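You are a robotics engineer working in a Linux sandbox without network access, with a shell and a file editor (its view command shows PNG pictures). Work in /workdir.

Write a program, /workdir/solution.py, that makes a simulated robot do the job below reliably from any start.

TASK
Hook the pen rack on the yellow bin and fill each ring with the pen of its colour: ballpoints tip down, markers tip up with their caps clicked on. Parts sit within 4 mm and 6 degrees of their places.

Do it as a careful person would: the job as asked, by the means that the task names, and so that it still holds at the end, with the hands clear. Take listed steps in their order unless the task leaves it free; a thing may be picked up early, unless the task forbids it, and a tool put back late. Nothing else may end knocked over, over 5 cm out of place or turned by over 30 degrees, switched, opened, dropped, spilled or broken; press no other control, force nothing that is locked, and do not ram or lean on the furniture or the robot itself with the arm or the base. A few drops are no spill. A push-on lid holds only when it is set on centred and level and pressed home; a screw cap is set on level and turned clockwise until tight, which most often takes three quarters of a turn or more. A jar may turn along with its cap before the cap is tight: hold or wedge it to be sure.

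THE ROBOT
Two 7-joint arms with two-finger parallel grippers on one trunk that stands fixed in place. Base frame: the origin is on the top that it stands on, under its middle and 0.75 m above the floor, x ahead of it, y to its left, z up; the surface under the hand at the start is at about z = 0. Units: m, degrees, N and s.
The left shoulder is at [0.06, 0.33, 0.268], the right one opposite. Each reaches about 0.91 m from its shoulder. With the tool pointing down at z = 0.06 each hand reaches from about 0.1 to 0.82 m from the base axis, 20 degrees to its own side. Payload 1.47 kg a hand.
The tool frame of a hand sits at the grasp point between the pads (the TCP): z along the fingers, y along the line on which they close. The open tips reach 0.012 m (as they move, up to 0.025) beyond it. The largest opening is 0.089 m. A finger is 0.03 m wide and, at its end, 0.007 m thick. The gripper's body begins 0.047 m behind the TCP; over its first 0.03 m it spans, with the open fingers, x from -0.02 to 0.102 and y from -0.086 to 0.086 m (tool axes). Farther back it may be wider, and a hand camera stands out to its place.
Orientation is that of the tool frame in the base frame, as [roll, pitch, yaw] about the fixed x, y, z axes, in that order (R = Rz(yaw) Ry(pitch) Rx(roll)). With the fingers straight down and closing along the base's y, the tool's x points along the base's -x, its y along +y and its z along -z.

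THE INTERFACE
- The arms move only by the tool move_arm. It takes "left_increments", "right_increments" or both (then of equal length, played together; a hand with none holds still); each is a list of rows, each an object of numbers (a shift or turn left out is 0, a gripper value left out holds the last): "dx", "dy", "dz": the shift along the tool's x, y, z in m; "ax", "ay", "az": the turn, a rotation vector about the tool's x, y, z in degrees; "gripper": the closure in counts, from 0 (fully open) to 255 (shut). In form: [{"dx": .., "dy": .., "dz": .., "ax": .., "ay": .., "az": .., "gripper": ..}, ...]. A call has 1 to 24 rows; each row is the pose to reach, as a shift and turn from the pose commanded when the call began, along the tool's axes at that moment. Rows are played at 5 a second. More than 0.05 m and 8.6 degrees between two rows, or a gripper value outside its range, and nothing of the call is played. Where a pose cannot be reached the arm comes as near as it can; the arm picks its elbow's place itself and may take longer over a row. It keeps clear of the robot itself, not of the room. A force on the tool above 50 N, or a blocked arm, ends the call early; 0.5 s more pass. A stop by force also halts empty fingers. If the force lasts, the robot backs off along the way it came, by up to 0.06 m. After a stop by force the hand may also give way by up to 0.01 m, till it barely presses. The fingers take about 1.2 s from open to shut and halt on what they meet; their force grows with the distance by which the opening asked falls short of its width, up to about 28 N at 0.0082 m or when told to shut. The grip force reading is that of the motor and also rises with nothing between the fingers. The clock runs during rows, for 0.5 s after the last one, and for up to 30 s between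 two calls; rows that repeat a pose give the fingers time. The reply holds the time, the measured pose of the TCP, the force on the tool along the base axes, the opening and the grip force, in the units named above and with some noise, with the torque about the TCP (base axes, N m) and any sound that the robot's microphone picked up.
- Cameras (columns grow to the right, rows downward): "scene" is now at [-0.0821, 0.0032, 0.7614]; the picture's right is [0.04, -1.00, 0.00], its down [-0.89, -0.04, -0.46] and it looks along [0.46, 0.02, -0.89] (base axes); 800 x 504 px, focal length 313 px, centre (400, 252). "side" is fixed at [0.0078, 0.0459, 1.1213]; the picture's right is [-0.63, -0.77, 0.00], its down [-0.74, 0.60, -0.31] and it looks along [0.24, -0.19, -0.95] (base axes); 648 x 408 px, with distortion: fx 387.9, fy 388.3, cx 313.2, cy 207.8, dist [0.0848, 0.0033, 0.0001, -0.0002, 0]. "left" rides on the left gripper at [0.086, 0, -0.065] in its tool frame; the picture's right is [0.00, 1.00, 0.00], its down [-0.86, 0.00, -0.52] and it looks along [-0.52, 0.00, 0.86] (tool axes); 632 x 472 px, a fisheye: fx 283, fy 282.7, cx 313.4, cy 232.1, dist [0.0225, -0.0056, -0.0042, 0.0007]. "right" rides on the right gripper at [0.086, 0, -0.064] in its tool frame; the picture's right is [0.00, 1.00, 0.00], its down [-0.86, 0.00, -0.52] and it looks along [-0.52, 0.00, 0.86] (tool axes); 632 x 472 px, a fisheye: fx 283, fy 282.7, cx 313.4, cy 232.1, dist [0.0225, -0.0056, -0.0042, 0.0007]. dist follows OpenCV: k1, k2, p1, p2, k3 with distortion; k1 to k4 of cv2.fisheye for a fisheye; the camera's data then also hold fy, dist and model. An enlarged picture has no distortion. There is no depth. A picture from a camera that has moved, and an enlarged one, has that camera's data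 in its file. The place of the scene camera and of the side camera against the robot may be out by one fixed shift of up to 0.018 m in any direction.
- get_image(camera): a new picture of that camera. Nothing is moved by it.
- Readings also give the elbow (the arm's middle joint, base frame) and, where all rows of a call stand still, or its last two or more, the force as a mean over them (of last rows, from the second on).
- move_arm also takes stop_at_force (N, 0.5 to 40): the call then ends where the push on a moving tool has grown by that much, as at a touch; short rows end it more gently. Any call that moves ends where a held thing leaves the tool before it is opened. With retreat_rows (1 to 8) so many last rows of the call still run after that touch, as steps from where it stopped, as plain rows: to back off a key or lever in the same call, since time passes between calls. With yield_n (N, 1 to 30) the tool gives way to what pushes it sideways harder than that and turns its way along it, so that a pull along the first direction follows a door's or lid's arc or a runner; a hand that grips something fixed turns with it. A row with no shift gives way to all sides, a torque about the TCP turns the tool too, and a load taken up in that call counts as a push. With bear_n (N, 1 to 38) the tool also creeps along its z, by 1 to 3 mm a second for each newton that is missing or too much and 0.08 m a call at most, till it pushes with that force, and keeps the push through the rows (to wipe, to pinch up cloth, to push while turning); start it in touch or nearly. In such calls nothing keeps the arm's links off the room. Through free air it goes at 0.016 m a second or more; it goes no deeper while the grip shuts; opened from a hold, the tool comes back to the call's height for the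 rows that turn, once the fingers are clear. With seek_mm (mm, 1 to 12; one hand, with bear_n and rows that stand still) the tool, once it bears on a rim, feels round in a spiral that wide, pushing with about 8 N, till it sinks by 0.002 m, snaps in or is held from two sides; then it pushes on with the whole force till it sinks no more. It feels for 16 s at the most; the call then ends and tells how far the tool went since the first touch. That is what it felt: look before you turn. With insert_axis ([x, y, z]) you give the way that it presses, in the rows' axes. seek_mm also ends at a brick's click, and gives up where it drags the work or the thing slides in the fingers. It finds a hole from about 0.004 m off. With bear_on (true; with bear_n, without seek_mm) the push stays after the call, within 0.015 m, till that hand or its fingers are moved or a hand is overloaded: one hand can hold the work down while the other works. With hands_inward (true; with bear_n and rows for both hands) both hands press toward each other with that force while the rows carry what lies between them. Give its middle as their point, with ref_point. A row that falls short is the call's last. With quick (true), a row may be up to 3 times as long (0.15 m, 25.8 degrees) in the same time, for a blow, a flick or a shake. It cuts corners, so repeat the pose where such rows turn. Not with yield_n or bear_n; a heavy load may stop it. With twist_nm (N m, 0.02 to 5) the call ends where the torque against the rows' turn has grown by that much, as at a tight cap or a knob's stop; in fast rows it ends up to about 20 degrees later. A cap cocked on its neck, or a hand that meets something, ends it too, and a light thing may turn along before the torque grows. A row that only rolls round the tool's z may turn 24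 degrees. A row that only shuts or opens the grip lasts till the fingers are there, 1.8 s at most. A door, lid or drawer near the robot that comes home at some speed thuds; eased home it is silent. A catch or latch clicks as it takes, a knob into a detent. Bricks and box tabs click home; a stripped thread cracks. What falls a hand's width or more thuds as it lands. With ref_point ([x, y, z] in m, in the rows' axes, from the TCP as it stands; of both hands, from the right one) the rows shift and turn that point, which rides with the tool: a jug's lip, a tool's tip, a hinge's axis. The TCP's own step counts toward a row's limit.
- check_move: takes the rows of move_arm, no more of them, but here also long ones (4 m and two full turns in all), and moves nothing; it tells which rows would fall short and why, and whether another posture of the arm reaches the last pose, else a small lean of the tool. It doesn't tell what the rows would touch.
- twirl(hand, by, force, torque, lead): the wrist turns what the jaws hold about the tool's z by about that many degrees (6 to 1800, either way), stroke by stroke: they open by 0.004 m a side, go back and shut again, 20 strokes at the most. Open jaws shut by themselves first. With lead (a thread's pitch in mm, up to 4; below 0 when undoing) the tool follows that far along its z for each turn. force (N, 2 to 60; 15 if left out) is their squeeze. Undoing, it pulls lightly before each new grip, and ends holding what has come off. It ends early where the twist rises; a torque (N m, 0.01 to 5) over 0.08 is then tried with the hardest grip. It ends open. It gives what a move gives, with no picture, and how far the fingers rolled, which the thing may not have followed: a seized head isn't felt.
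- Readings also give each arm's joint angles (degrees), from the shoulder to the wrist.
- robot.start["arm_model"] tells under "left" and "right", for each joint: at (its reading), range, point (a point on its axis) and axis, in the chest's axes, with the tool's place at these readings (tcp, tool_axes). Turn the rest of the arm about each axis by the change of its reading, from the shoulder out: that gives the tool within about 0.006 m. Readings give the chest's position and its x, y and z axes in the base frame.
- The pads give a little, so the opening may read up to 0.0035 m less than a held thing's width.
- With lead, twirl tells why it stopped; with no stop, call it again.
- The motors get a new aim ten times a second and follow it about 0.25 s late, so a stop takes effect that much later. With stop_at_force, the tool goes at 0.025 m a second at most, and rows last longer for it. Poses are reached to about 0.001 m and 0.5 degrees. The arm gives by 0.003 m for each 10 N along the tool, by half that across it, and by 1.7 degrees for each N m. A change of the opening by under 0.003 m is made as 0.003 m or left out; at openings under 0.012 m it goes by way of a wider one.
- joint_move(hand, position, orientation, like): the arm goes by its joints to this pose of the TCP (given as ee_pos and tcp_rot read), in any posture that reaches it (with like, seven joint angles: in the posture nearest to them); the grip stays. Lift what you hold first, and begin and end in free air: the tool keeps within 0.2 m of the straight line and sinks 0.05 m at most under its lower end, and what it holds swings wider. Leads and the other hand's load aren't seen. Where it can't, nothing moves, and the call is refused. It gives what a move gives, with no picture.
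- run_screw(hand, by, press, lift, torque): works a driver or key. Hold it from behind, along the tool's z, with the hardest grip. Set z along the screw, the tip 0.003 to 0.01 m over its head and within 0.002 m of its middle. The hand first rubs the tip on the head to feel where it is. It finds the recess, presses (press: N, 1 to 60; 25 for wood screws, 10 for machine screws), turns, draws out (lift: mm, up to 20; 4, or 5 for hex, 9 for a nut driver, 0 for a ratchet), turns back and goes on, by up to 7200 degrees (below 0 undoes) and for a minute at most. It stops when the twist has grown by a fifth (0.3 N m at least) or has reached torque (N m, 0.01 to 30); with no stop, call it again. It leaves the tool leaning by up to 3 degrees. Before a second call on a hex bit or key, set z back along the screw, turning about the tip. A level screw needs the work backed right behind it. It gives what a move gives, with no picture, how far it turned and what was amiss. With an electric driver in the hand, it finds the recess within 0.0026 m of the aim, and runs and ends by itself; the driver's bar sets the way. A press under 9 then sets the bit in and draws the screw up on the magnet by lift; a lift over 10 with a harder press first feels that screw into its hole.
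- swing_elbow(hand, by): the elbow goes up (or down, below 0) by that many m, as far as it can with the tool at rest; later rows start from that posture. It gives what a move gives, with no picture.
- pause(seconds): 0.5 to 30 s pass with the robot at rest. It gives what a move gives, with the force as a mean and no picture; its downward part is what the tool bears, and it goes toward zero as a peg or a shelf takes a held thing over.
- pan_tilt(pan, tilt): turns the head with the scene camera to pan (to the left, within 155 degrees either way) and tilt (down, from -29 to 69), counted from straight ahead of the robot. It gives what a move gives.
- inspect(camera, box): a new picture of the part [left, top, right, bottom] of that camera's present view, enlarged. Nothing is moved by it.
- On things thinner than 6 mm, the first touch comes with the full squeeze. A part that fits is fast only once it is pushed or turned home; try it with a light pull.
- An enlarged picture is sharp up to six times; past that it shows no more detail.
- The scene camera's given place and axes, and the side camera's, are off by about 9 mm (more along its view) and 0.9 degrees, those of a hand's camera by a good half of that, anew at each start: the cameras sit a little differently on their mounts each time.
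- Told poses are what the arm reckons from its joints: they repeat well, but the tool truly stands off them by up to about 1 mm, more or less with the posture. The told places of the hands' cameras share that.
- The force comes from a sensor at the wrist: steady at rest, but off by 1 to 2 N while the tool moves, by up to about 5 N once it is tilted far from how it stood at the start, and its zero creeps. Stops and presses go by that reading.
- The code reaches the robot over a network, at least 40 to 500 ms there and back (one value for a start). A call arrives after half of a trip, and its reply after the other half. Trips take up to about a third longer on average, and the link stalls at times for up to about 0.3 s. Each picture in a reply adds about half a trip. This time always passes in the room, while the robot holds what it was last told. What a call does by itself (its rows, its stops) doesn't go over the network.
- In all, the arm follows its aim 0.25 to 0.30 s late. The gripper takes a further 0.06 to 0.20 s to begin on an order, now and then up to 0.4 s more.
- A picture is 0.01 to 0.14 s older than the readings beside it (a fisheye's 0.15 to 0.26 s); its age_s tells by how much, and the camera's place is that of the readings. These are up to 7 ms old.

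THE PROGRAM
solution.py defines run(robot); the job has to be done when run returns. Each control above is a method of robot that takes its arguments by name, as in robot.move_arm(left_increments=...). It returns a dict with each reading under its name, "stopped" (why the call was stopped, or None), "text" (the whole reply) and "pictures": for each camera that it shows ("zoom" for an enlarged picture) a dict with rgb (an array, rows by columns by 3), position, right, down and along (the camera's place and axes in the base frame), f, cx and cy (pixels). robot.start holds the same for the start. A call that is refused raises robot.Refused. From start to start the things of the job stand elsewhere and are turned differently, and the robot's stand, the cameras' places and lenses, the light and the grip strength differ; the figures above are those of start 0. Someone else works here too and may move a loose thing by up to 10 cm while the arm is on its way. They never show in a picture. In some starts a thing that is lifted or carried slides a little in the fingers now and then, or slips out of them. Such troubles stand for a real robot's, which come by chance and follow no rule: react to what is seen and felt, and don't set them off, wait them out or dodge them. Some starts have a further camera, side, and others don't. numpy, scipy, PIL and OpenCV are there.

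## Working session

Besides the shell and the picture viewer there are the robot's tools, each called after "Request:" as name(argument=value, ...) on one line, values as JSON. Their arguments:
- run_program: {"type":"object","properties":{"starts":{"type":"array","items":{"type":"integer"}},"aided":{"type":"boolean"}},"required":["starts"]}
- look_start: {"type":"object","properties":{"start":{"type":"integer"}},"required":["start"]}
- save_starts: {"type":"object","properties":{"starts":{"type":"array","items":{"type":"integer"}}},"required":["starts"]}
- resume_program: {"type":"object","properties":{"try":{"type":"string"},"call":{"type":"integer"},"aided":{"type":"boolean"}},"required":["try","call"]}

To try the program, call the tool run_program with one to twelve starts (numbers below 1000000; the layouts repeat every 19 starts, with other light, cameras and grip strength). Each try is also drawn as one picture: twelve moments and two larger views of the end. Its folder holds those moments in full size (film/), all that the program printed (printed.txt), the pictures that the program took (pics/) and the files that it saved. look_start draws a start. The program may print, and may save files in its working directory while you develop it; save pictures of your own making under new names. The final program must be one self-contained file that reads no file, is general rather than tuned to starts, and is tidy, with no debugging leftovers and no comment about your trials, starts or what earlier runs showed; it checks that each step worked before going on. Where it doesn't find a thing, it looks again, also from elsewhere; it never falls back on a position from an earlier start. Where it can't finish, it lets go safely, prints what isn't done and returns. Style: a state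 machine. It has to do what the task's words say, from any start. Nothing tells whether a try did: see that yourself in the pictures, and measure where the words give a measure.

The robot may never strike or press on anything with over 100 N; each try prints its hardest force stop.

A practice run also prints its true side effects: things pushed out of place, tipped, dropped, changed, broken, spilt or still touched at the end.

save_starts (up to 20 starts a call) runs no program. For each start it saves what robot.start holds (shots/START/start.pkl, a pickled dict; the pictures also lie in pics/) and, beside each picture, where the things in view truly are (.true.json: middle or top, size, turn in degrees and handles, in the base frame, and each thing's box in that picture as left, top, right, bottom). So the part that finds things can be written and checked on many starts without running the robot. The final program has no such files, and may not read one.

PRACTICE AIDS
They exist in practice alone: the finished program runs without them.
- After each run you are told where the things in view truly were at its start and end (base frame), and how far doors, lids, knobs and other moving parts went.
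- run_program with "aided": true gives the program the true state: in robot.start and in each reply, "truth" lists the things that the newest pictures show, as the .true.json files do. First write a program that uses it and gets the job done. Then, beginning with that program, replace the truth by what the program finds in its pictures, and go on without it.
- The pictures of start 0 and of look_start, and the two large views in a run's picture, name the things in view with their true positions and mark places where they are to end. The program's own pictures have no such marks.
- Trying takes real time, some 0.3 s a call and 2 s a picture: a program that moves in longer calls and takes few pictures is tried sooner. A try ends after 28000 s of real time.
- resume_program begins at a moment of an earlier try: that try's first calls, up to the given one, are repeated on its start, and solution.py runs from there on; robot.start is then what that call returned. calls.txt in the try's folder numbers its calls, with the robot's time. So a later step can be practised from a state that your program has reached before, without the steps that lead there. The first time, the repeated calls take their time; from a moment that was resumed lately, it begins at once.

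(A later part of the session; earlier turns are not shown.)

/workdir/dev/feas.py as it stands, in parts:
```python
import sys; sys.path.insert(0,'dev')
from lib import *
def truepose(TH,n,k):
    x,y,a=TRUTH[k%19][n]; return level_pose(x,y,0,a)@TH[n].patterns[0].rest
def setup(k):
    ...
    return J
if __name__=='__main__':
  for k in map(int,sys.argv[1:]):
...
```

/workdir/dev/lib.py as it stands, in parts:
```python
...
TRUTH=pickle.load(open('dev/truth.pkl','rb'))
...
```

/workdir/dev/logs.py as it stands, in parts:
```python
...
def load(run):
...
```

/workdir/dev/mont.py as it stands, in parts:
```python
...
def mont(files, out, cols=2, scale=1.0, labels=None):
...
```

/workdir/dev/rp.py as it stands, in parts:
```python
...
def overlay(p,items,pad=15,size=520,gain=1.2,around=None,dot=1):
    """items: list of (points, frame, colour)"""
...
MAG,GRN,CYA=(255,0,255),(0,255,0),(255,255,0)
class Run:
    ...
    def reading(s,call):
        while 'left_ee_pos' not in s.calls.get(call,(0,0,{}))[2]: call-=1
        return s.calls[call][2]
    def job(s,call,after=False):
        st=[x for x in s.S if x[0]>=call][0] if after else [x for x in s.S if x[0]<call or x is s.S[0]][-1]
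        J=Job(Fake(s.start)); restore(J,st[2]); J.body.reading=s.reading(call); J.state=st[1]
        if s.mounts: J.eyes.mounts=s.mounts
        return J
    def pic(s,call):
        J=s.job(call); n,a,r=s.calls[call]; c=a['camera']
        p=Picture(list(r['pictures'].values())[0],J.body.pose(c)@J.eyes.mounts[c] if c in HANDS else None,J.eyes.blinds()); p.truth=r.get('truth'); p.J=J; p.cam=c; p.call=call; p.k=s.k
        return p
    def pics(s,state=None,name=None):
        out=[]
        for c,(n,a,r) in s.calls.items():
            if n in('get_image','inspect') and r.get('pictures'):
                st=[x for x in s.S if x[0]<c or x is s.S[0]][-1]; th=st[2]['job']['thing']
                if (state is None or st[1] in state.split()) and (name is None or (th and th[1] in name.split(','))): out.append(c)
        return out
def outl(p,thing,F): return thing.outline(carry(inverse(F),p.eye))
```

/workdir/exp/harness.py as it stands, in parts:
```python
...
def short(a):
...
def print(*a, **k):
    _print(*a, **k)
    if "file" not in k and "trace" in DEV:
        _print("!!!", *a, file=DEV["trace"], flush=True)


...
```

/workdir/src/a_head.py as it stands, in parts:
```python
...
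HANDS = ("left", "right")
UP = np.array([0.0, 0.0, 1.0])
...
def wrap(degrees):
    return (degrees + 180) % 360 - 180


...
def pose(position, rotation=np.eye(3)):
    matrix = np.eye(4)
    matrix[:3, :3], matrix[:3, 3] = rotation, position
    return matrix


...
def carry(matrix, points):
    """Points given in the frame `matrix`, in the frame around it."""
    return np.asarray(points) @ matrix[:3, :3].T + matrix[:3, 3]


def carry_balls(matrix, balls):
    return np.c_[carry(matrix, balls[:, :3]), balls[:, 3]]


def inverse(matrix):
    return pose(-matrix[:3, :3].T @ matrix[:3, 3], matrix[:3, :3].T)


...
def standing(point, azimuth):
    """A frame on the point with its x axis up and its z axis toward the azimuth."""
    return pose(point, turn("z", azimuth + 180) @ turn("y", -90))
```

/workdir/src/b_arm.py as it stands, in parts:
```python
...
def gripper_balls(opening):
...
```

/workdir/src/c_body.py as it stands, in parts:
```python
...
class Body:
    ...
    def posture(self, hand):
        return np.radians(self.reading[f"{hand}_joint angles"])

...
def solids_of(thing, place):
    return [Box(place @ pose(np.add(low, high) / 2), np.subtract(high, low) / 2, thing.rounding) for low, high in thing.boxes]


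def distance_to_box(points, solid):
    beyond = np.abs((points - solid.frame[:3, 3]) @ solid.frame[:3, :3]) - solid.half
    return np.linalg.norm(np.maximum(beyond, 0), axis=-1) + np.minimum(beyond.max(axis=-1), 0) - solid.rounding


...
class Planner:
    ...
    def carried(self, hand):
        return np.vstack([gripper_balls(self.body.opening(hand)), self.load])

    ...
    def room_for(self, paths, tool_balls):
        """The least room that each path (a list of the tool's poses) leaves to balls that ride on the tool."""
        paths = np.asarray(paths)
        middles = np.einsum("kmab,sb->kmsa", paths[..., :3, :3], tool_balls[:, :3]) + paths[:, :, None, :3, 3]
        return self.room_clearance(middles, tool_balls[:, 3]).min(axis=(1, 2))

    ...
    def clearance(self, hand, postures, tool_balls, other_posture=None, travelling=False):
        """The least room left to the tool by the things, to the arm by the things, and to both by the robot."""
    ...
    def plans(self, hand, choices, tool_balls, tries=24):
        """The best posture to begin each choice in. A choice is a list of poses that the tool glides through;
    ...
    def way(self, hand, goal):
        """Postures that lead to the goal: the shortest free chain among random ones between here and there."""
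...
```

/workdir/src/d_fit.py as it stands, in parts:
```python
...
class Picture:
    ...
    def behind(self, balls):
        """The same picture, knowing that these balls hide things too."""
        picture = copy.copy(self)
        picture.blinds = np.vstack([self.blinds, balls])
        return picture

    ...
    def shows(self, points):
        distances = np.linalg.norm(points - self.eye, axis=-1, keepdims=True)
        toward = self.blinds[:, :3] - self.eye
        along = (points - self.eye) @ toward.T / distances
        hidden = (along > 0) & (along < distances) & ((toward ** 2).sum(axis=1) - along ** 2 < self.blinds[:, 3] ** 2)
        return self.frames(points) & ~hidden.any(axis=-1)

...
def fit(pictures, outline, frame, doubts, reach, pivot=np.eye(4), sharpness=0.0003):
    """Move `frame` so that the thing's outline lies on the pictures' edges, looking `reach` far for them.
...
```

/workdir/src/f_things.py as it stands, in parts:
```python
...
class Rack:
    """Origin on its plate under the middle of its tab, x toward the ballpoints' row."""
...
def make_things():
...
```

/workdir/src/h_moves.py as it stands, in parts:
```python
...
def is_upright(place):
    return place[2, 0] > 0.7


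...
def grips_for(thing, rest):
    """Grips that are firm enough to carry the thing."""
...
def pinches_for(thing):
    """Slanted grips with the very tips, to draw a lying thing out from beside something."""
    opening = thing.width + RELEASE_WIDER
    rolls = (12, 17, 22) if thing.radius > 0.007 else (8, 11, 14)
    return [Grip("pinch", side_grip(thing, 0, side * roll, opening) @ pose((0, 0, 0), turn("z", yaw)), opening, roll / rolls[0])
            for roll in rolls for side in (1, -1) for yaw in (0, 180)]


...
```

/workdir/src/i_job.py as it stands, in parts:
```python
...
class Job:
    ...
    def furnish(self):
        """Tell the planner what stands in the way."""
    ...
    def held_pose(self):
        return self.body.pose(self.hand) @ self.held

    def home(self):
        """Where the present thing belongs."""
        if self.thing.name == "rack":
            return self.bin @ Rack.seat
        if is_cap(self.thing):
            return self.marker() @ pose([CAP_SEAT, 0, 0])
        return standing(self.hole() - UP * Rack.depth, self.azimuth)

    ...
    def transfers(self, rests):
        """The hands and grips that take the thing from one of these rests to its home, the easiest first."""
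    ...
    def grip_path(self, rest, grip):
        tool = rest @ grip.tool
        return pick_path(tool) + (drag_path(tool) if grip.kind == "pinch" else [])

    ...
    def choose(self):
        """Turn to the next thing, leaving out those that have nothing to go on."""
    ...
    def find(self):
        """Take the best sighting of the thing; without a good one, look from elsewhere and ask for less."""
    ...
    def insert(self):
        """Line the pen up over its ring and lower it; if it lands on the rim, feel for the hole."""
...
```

```bash
cd /workdir; python3 - <<'E'
import sys,re; sys.path.insert(0,'dev')
from rp import *
import collections,glob
C=collections.Counter()
for d in glob.glob('runs/0[12]*'):
    try: L=load(os.path.basename(d))
    except Exception as e: continue
    for n,a,r in L:
        if r.get('stopped'): 
            C[re.sub(r'[-\d.]+','#',r['stopped'])]+=1
        if 'refused' in r: C['REF '+re.sub(r'[-\d.]+','#',r['refused'])]+=1
        for k in r:
            if not re.match('(left|right)_',k): C['K '+re.sub(r'[-\d.]+','#',k)]+=1
for k,v in C.most_common(40): print(v,k[:330])
R=Run('025')
for c in (206,207,208,209,210,211): print(c,R.calls[c][2]['right_ee_pos'],R.calls[c][2]['right_contact_force'],R.calls[c][2]['right_tcp_rot'], R.calls[c][2]['text'][-330:].replace('\n',' | '))
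E
```

```text
1154 K pictures
1143 K stopped
1143 K text
1143 K truth
1007 K n
937 K time
937 K chest position
937 K chest axes
937 K head pan, tilt
218 K left joints allow a turn about the tool's z of
217 K right joints allow a turn about the tool's z of
138 K taken
68 K # times; it has an f, cx and cy of its own
26 K stopped in row # (left hand)
23 stopped in row # (left hand): the force on the tool changed by as much as was asked; the commanded pose now lies on the row's line, as far along as the tool got
19 K stopped in row # (right hand)
18 stopped in row # (right hand): the force on the tool changed by as much as was asked; the commanded pose now lies on the row's line, as far along as the tool got
16 K arm_model
11 REF it found no way there; nothing moved
11 K refused
4 K the left tool went since the first touch
3 K heard
3 stopped in row # (left hand): it sank and bears again, or is held from two sides; the commanded pose is now the measured one
1 stopped in row # (right hand): it sank and bears again, or is held from two sides; the commanded pose is now the measured one
1 K the right tool went since the first touch
206 [0.3646, 0.0058, 0.2204] [-0.7, 0.1, 13.9] [178.6, -0.2, 150.5] ight_grip_force: 25.9 | right_joint angles: [66.1, -3.7, -18.2, 122.5, -0.7, 59.7, -102.2] | right_elbow: [0.088, -0.3079, 0.564] | right joints allow a turn about the tool's z of: [270.0, -70.0] | chest position: [-0.0001, 0.0001, 0.2681] | chest axes: [[1.0, 0.0, 0.0002], [0.0, 1.0, 0.0], [-0.0002, 0.0, 1.0]] | head pan, tilt: [7.1, 61.6]
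207 [0.3637, 0.0054, 0.2196] [-1.0, -0.8, 28.8] [178.7, -0.3, 150.5] rce: 25.7 | right_joint angles: [66.0, -3.7, -18.1, 122.6, -0.6, 59.7, -102.2] | right_elbow: [0.088, -0.3079, 0.564] | right joints allow a turn about the tool's z of: [270.0, -70.0] | chest position: [-0.0002, 0.0001, 0.2681] | chest axes: [[1.0, 0.0, 0.0003], [0.0, 1.0, 0.0], [-0.0003, 0.0, 1.0]] | head pan, tilt: [7.1, 61.6] | heard: snap
208 [0.3629, 0.0038, 0.2195] [-0.7, 0.0, 28.9] [179.3, -0.4, 150.5] ight_grip_force: 26.0 | right_joint angles: [65.9, -3.5, -18.1, 122.3, -0.6, 60.5, -102.3] | right_elbow: [0.088, -0.3079, 0.564] | right joints allow a turn about the tool's z of: [270.0, -70.0] | chest position: [-0.0002, 0.0001, 0.2681] | chest axes: [[1.0, 0.0, 0.0003], [0.0, 1.0, 0.0], [-0.0003, 0.0, 1.0]] | head pan, tilt: [7.1, 61.6]
209 [0.3626, 0.0031, 0.2197] [-0.7, 0.4, 27.2] [179.3, -0.4, 150.4] ight_grip_force: 26.2 | right_joint angles: [65.9, -3.7, -18.1, 122.5, -0.6, 60.5, -102.3] | right_elbow: [0.088, -0.3079, 0.564] | right joints allow a turn about the tool's z of: [270.0, -70.0] | chest position: [-0.0002, 0.0001, 0.2681] | chest axes: [[1.0, 0.0, 0.0003], [0.0, 1.0, 0.0], [-0.0003, 0.0, 1.0]] | head pan, tilt: [7.1, 61.6]
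210 [0.3626, 0.0028, 0.2202] [-0.1, 0.0, 0.6] [179.4, -0.5, 150.4] 0.0227 | right_grip_force: 0.1 | right_joint angles: [65.7, -3.7, -17.9, 122.4, -0.6, 60.7, -102.3] | right_elbow: [0.0869, -0.308, 0.564] | right joints allow a turn about the tool's z of: [270.0, -70.0] | chest position: [-0.0001, 0.0001, 0.2681] | chest axes: [[1.0, 0.0, 0.0], [0.0, 1.0, 0.0], [0.0, 0.0, 1.0]] | head pan, tilt: [7.1, 61.6]
211 [0.3587, -0.0009, 0.2319] [0.0, 0.1, 0.5] [-179.6, -0.3, 150.4] .0227 | right_grip_force: 0.0 | right_joint angles: [65.5, -4.6, -17.3, 121.1, -1.3, 63.8, -101.6] | right_elbow: [0.0851, -0.312, 0.5639] | right joints allow a turn about the tool's z of: [270.0, -70.0] | chest position: [-0.0001, 0.0001, 0.2681] | chest axes: [[1.0, 0.0, 0.0], [0.0, 1.0, 0.0], [0.0, 0.0, 1.0]] | head pan, tilt: [7.1, 61.6]
```

```bash
cd /workdir; cat > dev/tight.py <<'E'
import sys; sys.path.insert(0,'dev')
from feas import *
for k in range(19):
    TH=make_things(); B=truepose(TH,'bin',k); out=[]
    for n in TH:
        if n in('bin',): continue
        F=truepose(TH,n,k); 
        if n=='rack': continue
        m=carry(inverse(B),carry(F,TH[n].middle)); d=min(distance_to_box(carry(F,TH[n].middle)*[1,1,0]+[0,0,0.1],s) for s in solids_of(TH['bin'],B))
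        d2=min(distance_to_box(carry(F,TH[n].middle)*[1,1,0]+[0,0,0.05],s) for s in solids_of(TH['bin'],B))
        if min(d,d2)<0.085: out.append(f"{n}:({m[0]*1000:.0f},{m[1]*1000:.0f}) a{wrap(TRUTH[k][n][2]-TRUTH[k]['bin'][2]):.0f} d{min(d,d2)*1000:.0f}")
    print(k,np.round(TRUTH[k]['bin'],3),' '.join(out))
E
python3 dev/tight.py
```

```text
0 [  0.331  -0.136 -89.   ] black:(-171,-141) a25 d80 purple:(192,-110) a89 d80 orange cap:(157,42) a89 d39 clear:(-2,-120) a-8 d39
1 [ 3.81e-01 -8.60e-02 -8.90e+01] black:(-182,-126) a13 d78 purple cap:(174,-71) a89 d56 clear:(-9,-131) a-2 d50
2 [ 3.81e-01 -8.60e-02 -8.90e+01] black:(-184,-129) a3 d81 orange:(152,-114) a96 d49 purple:(152,-113) a96 d48 clear:(37,-126) a0 d45
3 [ 3.81e-01 -8.60e-02 -8.90e+01] orange cap:(196,29) a89 d78 purple cap:(159,-37) a89 d41 clear:(25,-137) a1 d56
4 [ 3.81e-01 -8.60e-02 -8.90e+01] orange:(155,-114) a94 d51 orange cap:(183,90) a89 d65 purple cap:(102,105) a89 d26 clear:(45,-141) a0 d60
5 [  0.381   0.314 -89.   ] black:(-186,-131) a15 d84 orange cap:(160,-23) a89 d42 clear:(7,-129) a-8 d48
6 [ 3.81e-01 -8.60e-02 -8.90e+01] black:(-187,-131) a20 d85 orange cap:(163,22) a89 d45 purple cap:(191,103) a89 d77 clear:(22,-128) a-14 d47
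7 [ 3.81e-01 -8.60e-02 -8.90e+01] purple cap:(168,8) a89 d50 clear:(8,-117) a6 d36
8 [  0.381   0.314 -89.   ] orange cap:(161,-73) a89 d43 purple cap:(194,16) a89 d76 clear:(-20,-113) a4 d32
9 [ 3.81e-01 -3.60e-02 -8.90e+01] black:(-179,-138) a9 d84 orange cap:(-60,120) a89 d39 clear:(55,-120) a9 d39
10 [  0.331  -0.136 -89.   ] orange:(157,-116) a96 d54 orange cap:(190,96) a89 d74 purple cap:(150,3) a89 d32 clear:(-3,-120) a11 d39
11 [ 3.81e-01 -8.60e-02 -8.90e+01] black:(-178,-141) a24 d85 purple cap:(-8,128) a89 d47 clear:(-4,-116) a4 d35
12 [  0.381  -0.186 -89.   ] orange:(153,-118) a99 d52 purple cap:(-3,123) a89 d42 clear:(-12,-134) a5 d53
13 [ 3.81e-01 -8.60e-02 -8.90e+01] black:(-165,-135) a8 d72 orange:(162,-135) a94 d71 orange cap:(185,2) a89 d67 clear:(51,-121) a15 d40
14 [ 3.81e-01 -8.60e-02 -8.90e+01] black:(-173,-142) a19 d82 orange:(160,-125) a84 d62 orange cap:(180,124) a89 d77 purple cap:(65,127) a89 d46 clear:(32,-132) a2 d51
15 [  0.381  -0.186 -89.   ] orange cap:(149,-2) a89 d31 purple cap:(-50,117) a89 d36 clear:(-32,-124) a0 d43
16 [  0.381  -0.186 -89.   ] purple cap:(144,-54) a89 d26 clear:(38,-135) a-10 d54
17 [  0.542  -0.286 -44.   ] black:(-181,-136) a14 d83 purple cap:(163,73) a44 d45 clear:(6,-132) a-3 d51
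18 [ 3.81e-01 -8.60e-02 -8.90e+01] black:(-182,-125) a13 d78 orange cap:(152,-10) a89 d34 clear:(4,-123) a7 d42
```

```bash
cd /workdir; sed -i 's/rolls = (12, 17, 22) if thing.radius > 0.007 else (8, 11, 14)/rolls = (12, 17, 22, 27) if thing.radius > 0.007 else (8, 11, 14, 17, 20)/' src/h_moves.py
cat > dev/diag.py <<'E'
import sys; sys.path.insert(0,'dev')
from feas import *
def goto(k,name):
    J=setup(k); J.rack=J.bin@Rack.seat; J.azimuth=0
    while J.todo[0]!=name:
        J.thing=J.things[J.todo[0]]; J.placed[J.todo[0]]=inverse(J.rack)@J.home(); J.todo.pop(0)
    J.choose(); J.find(); J.rest=J.sighting.pose; J.furnish(); return J
if __name__=='__main__':
  for a in sys.argv[1:]:
    k,name=a.split(':'); k=int(k); J=goto(k,name); print('==',k,name,short(J.rest))
    for label,G in (('grip',grips_for(J.thing,J.rest)),('pinch',pinches_for(J.thing) if not is_upright(J.rest) else [])):
        if not G: continue
        P=[J.grip_path(J.rest,g) for g in G]; room=J.planner.room_for(P,gripper_balls(G[0].opening))
        print(label,'room',np.round(np.sort(room)[::-1][:8]*1000,1),[ (h,[(G[p.choice].kind,round(np.degrees(np.arccos(-(J.rest@G[p.choice].tool)[2,2]))),round(p.cost,1)) for p in J.planner.plans(h,P,gripper_balls(G[0].opening))][:4]) for h in HANDS])
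E
python3 dev/diag.py 0:clear 7:clear 8:clear 11:clear 11:orange 8:orange "4:purple cap" "16:purple cap" 9:teal 17:teal
```

```text
Traceback (most recent call last):
  File "/workdir/dev/diag.py", line 10, in <module>
    k,name=a.split(':'); k=int(k); J=goto(k,name); print('==',k,name,short(J.rest))
                                                                     ^^^^^
NameError: name 'short' is not defined
```

```bash
cd /workdir; sed -i 's/^from lib import \*/from rp import */' dev/feas.py; python3 dev/diag.py 0:clear 7:clear 8:clear 11:clear 11:orange 8:orange "4:purple cap" "16:purple cap" 9:teal 17:teal
```

```text
== 0 clear <[219.9 -67.5   5.2] rv[ -0.  -0. -97.] yaw-97.0>
grip room [-13.9 -14.1 -15.3 -15.6 -15.8 -16.5 -16.8 -17.7] [('left', []), ('right', [])]
pinch room [ 5.1  5.1  1.2  1.2 -2.1 -2.1 -4.6 -4.6] [('left', [('pinch', 17, np.float64(0.9)), ('pinch', 17, np.float64(1.0)), ('pinch', 20, np.float64(1.0)), ('pinch', 20, np.float64(2.8))]), ('right', [('pinch', 17, np.float64(2.7)), ('pinch', 20, np.float64(2.8)), ('pinch', 20, np.float64(3.5)), ('pinch', 17, np.float64(3.6))])]
== 7 clear <[256.1 -27.5   5.2] rv[  0.   0. -83.] yaw-83.0>
grip room [-14.3 -15.2 -16.2 -16.3 -17.8 -18.9 -20.9 -22.4] [('left', []), ('right', [])]
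pinch room [ 5.1  5.1  1.6  1.6 -1.4 -1.4 -3.5 -3.5] [('left', [('pinch', 17, np.float64(1.0)), ('pinch', 17, np.float64(1.1)), ('pinch', 20, np.float64(1.2)), ('pinch', 20, np.float64(3.0))]), ('right', [('pinch', 20, np.float64(1.0)), ('pinch', 20, np.float64(1.2)), ('pinch', 17, np.float64(1.6)), ('pinch', 17, np.float64(2.8))])]
== 8 clear <[261.3 401.8   5.2] rv[  0.   0. -85.] yaw-85.0>
grip room [-16.8 -21.5 -22.3 -22.8 -25.5 -26.1 -26.4 -31.2] [('left', []), ('right', [])]
pinch room [ -1.5  -1.5  -5.8  -5.8 -10.  -10.  -14.  -14. ] [('left', []), ('right', [])]
== 11 clear <[259.3 -15.2   5.2] rv[  0.   0. -85.] yaw-85.0>
grip room [-14.3 -14.5 -15.7 -18.4 -19.2 -19.2 -22.8 -23.1] [('left', []), ('right', [])]
pinch room [  0.8   0.8  -3.5  -3.5  -7.7  -7.7 -11.7 -11.7] [('left', [('pinch', 20, np.float64(0.7)), ('pinch', 20, np.float64(1.9))]), ('right', [('pinch', 20, np.float64(1.8)), ('pinch', 20, np.float64(2.0))])]
== 11 orange <[ 145.4 -242.1    8.5] rv[0. 0. 6.] yaw6.0>
grip room [ -8.3  -9.   -9.3  -9.5  -9.7  -9.8  -9.9 -10.1] [('left', []), ('right', [])]
pinch room [ -2.   -4.5  -7.2  -9.8  -9.8 -10.  -10.  -10. ] [('left', []), ('right', [])]
== 8 orange <[135.3 180.9   8.5] rv[ 0.  0. -5.] yaw-5.0>
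grip room [-1.2 -1.3 -1.4 -1.4 -1.5 -1.6 -1.6 -1.9] [('left', []), ('right', [])]
pinch room [ 5.1  2.9  1.1 -0.2 -0.6 -0.6 -0.6 -0.6] [('left', [('pinch', 17, np.float64(3.9))]), ('right', [])]
== 4 purple cap <[ 488. -186.    0.] rv[  0. -90.   0.] yaw0.0>
grip room [ 8.9  5.7  4.3  1.3 -0.3 -0.3 -0.3 -1.7] [('left', []), ('right', [])]
== 16 purple cap <[ 330. -331.    0.] rv[  0. -90.   0.] yaw0.0>
grip room [10.  10.   9.7  6.1  6.1  5.5  5.5  5.2] [('left', []), ('right', [(-12, 12, np.float64(0.8)), (12, 12, np.float64(1.0)), (12, 12, np.float64(1.0)), (12, 12, np.float64(1.0))])]
== 9 teal <[191.8 407.    8.8] rv[  -0.   -0. -100.] yaw-100.0>
grip room [73.5 72.5 70.8 70.8 69.8 68.3 65.3 64.5] [('left', [(0, 9, np.float64(4.6))]), ('right', [])]
pinch room [82.5 82.5 80.7 80.7 78.  78.  75.4 75.4] [('left', [('pinch', 27, np.float64(1.1)), ('pinch', 27, np.float64(1.4)), ('pinch', 22, np.float64(1.9)), ('pinch', 22, np.float64(2.1))]), ('right', [('pinch', 27, np.float64(2.8))])]
== 17 teal <[  72.9 -183.9    8.8] rv[  0.   0. -45.] yaw-45.0>
grip room [130.4 129.2 128.9 122.1 121.8 121.  115.8 115.5] [('left', []), ('right', [])]
pinch room [149.6 149.6 147.1 147.1 144.4 144.4 136.5 136.5] [('left', [('pinch', 27, np.float64(0.6)), ('pinch', 22, np.float64(0.8)), ('pinch', 22, np.float64(1.0)), ('pinch', 17, np.float64(1.3))]), ('right', [('pinch', 27, np.float64(1.3)), ('pinch', 27, np.float64(1.5)), ('pinch', 12, np.float64(3.0)), ('pinch', 22, np.float64(3.8))])]
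```

```bash
cd /workdir; cat > dev/t1.py <<'E'
import sys; sys.path.insert(0,'dev')
from rp import *
R=Run('025'); J=R.job(241); J.find(); J.rest=J.sighting.pose; J.furnish(); P=J.planner
print(np.round(np.degrees(J.body.posture('left'))),J.body.pose('left')[:3,3],np.round(np.degrees(J.body.posture('right'))),J.body.pose('right')[:3,3],J.away)
print('start',P.clearance('left',J.body.posture('left')[None],P.carried('left'),travelling=True))
print(len(P.tall.data), P.tall.data.min(0),P.tall.data.max(0))
tr=J.transfers([J.rest])
for t in tr[:6]:
    t0=time.time()
    try: w=len(P.way(t.hand,t.posture))
    except Trouble as e: w=e
    print(t.hand,round(t.cost,2),np.round(np.degrees(t.posture)),P.clearance(t.hand,t.posture[None],P.carried(t.hand),travelling=True),w,time.time()-t0)
for c in range(228,247): 
    n,a,r=R.calls[c]
    if 'left_ee_pos' in r: print(c,n,r['left_ee_pos'],r['left_joint angles'])
E
python3 dev/t1.py
```

```text
[-80. -29. -38. 105. -17.  98. -72.] [-0.1941  0.5847  0.4198] [-96. -22. -21. 105.  -8.  96. -82.] [-0.1441 -0.626   0.4198] {'left'}
start (array([0.1256]), array([0.2966]), array([0.1322]))
570 [ 0.5  -0.96] [ 0.76 -0.01]
left 1.04 [-145.  -49. -127.   71.  -38.   78.  -30.] (array([0.0797]), array([0.1781]), array([0.0456])) no free way for the left arm 3.6252148151397705
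left 1.04 [-141.  -45. -136.   72.  -31.   75.   11.] (array([0.0825]), array([0.1971]), array([0.0656])) no free way for the left arm 3.6167080402374268
left 1.05 [ 51.  39.  24.  73. -16.  71. -26.] (array([0.083]), array([0.2217]), array([0.0549])) 1 0.00883173942565918
left 1.07 [  55.   38.   17.   73.  -11.   70. -133.] (array([0.0768]), array([0.2261]), array([0.0512])) 1 0.008955955505371094
left 1.08 [ 47.  41.  30.  73. -20.  72.  -9.] (array([0.0867]), array([0.2181]), array([0.0577])) 1 0.008470296859741211
left 1.11 [  55.   38.   18.   73.  -12.   71. -118.] (array([0.0777]), array([0.2256]), array([0.0444])) 1 0.009126424789428711
228 joint_move [-0.1942, 0.5857, 0.42] [-79.7, -28.4, -38.2, 104.6, -17.3, 97.9, -71.9]
229 pause [-0.1942, 0.5857, 0.42] [-79.7, -28.4, -38.2, 104.6, -17.3, 97.9, -71.9]
231 joint_move [-0.1941, 0.5857, 0.42] [-79.7, -28.4, -38.2, 104.6, -17.3, 97.9, -71.9]
232 joint_move [-0.1941, 0.5856, 0.42] [-79.7, -28.4, -38.2, 104.6, -17.3, 97.9, -71.9]
233 joint_move [-0.1941, 0.5857, 0.42] [-79.7, -28.4, -38.2, 104.6, -17.3, 97.9, -71.9]
234 joint_move [-0.1941, 0.5858, 0.42] [-79.7, -28.4, -38.2, 104.6, -17.3, 97.9, -71.9]
235 move_arm [-0.1941, 0.5847, 0.4198] [-79.8, -28.6, -38.1, 104.7, -17.4, 98.0, -71.8]
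236 move_arm [-0.1941, 0.5847, 0.4198] [-79.8, -28.6, -38.1, 104.7, -17.4, 98.0, -71.8]
237 move_arm [-0.1941, 0.5847, 0.4198] [-79.8, -28.6, -38.1, 104.7, -17.4, 98.0, -71.9]
238 move_arm [-0.1941, 0.5847, 0.4198] [-79.8, -28.6, -38.1, 104.7, -17.4, 98.0, -71.8]
239 move_arm [-0.1941, 0.5847, 0.4198] [-79.8, -28.6, -38.1, 104.7, -17.4, 98.0, -71.8]
240 move_arm [-0.1941, 0.5847, 0.4198] [-79.8, -28.6, -38.1, 104.7, -17.4, 98.0, -71.8]
241 move_arm [-0.1941, 0.5847, 0.4198] [-79.8, -28.6, -38.1, 104.7, -17.4, 98.0, -71.8]
242 move_arm [-0.1941, 0.5847, 0.4198] [-79.8, -28.6, -38.1, 104.7, -17.4, 98.0, -71.8]
243 move_arm [-0.1941, 0.5847, 0.4198] [-79.8, -28.6, -38.1, 104.7, -17.4, 98.0, -71.8]
244 move_arm [-0.1941, 0.5847, 0.4198] [-79.8, -28.6, -38.1, 104.7, -17.4, 98.0, -71.8]
245 joint_move [0.6214, 0.4673, 0.5505] [-4.7, 0.7, -4.7, 77.5, -12.7, 67.4, -56.2]
246 joint_move [0.3092, -0.2605, 0.1758] [50.5, 39.3, 25.0, 73.2, -16.5, 71.3, -40.2]
```

```bash
cd /workdir; cat > dev/t2.py <<'E'
import sys; sys.path.insert(0,'dev')
from rp import *
R=Run('025'); names='black teal orange purple red white blue clear'.split(); ims=[]
for c in R.pics('check insert press'):
    p=R.pic(c); J=p.J; n=J.thing.name; rack=J.rack; out=[]
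    done=[m for m in names if m in J.placed]+([n] if J.state=='check' else [])
    for m in names:
        if m==n and J.state!='check': continue
        th=J.things[m]; F=standing(carry(rack,Rack.holes[m])-UP*Rack.depth,J.azimuth if m==n else 0)
        bl=[carry_balls(rack,Rack.balls)]+[carry_balls(standing(carry(rack,Rack.holes[o])-UP*Rack.depth,0),J.things[o].balls) for o in done if o!=m and 'cap' not in o]
        if J.held is not None: bl.append(carry_balls(J.held_pose(),J.thing.balls))
        q=p.behind(np.vstack(bl)); pl,f=fit([q],th.outline,F,(0.002,0.001,0.001,0,2,2),0.006,pose([0.035,0,0]))
        vis=q.shows(carry(pl,outl(q,th,pl)[:,:3])).sum()
        if vis>30: out.append(f"{m[:3]}{'+' if m in done else '-'}{f:.2f}"+('*' if m==n else ''))
        if m==n and m in('clear','white','blue','orange'): ims.append(overlay(q,[(outl(q,th,pl),pl,MAG)],pad=40,size=400))
    print(c,J.state,n,R.calls[c][0][:4],' '.join(out))
mont(ims,'dev/m.png',3)
E
python3 dev/t2.py
```

```text
60 insert black insp tea-0.06 ora-0.06 pur-0.15 whi-0.41 blu-0.26 cle-0.14
65 insert black insp ora-0.12 pur-0.33 red-0.84 whi-0.70
74 check black get_ bla+1.00* tea-0.14 ora-0.14 pur-0.21 red-0.35 whi-0.33 blu-0.27 cle-0.24
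97 insert teal insp bla+0.89 ora-0.35 pur-0.45 red-0.19 whi-0.21 blu-0.52
102 insert teal insp ora-0.29 pur-0.46
111 check teal get_ bla+0.93 tea+0.94* ora-0.37 pur-0.39 red-0.27 whi-0.20 blu-0.58 cle-0.54
127 insert orange insp bla+0.92 tea+0.94 pur-0.29 red-0.17 whi-0.29 blu-0.07 cle-0.39
132 insert orange insp bla+1.00 tea+0.97 blu-0.12 cle-0.34
141 check orange get_ bla+0.87 tea+0.90 ora+0.81* pur-0.36 red-0.18 whi-0.38 blu-0.28 cle-0.30
148 check orange get_ bla+0.83 tea+0.92 ora+0.92* pur-0.98 red-0.19 whi-0.71 blu-0.72 cle-0.58
173 insert purple insp bla+1.00 tea+0.97 ora+0.85 red-0.16 whi-0.47 cle-0.28
178 insert purple insp bla+0.90 tea+0.97 ora+0.98 whi-0.39 blu-0.59 cle-0.27
187 check purple get_ bla+1.00 tea+0.94 ora+0.79 pur+0.86* red-0.19 whi-0.40 blu-0.32 cle-0.28
200 press orange cap insp bla+0.86 tea+0.87 ora+0.89 pur+0.94 red-0.19 whi-0.31 blu-0.32 cle-0.55
203 press orange cap insp bla+0.88 tea+0.93 ora+0.85 pur+0.90 red-0.20 whi-0.18 blu-0.44
258 press purple cap insp bla+0.73 tea+0.85 ora+0.55 pur+0.88 red-0.17 whi-0.40 blu-0.39 cle-0.53
261 press purple cap insp tea+0.96 ora+0.73 pur+0.87 red-0.18 whi-0.30 blu-0.34 cle-0.53
325 insert red insp bla+0.99 tea+0.90 ora+0.47 pur+0.61 whi-0.34 blu-0.39 cle-0.28
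330 insert red insp ora+0.69 pur+0.72 whi-0.45 blu-0.29
339 check red get_ bla+0.94 tea+0.98 ora+0.68 pur+0.50 red+0.72* whi-0.45 blu-0.41 cle-0.30
355 insert white insp tea+0.93 ora+0.39 pur+0.47 red+0.71 blu-0.36 cle-0.33
360 insert white insp tea+0.81 pur+0.61 red+0.66 blu-0.45 cle-0.21
369 check white get_ bla+0.86 tea+0.98 ora+0.52 pur+0.55 red+0.79 whi+0.70* blu-0.44 cle-0.36
413 insert blue insp bla+0.97 tea+0.90 ora+0.41 pur+0.65 red+0.76 whi+0.76 cle-0.26
418 insert blue insp tea+0.78 ora+0.98 red+0.72 whi+0.55 cle-0.29
428 check blue get_ bla+0.98 tea+0.86 ora+0.59 pur+0.53 red+0.72 whi+0.73 blu+0.75* cle-0.35
473 insert clear insp bla+0.99 ora+0.42 pur+0.40 red+0.75 whi+0.75 blu+0.68
478 insert clear insp ora+0.96 pur+0.91 whi+0.67 blu+0.57
487 check clear get_ bla+0.94 tea+0.82 ora+0.58 pur+0.35 red+0.68 whi+0.68 blu+0.72 cle+0.46*
```

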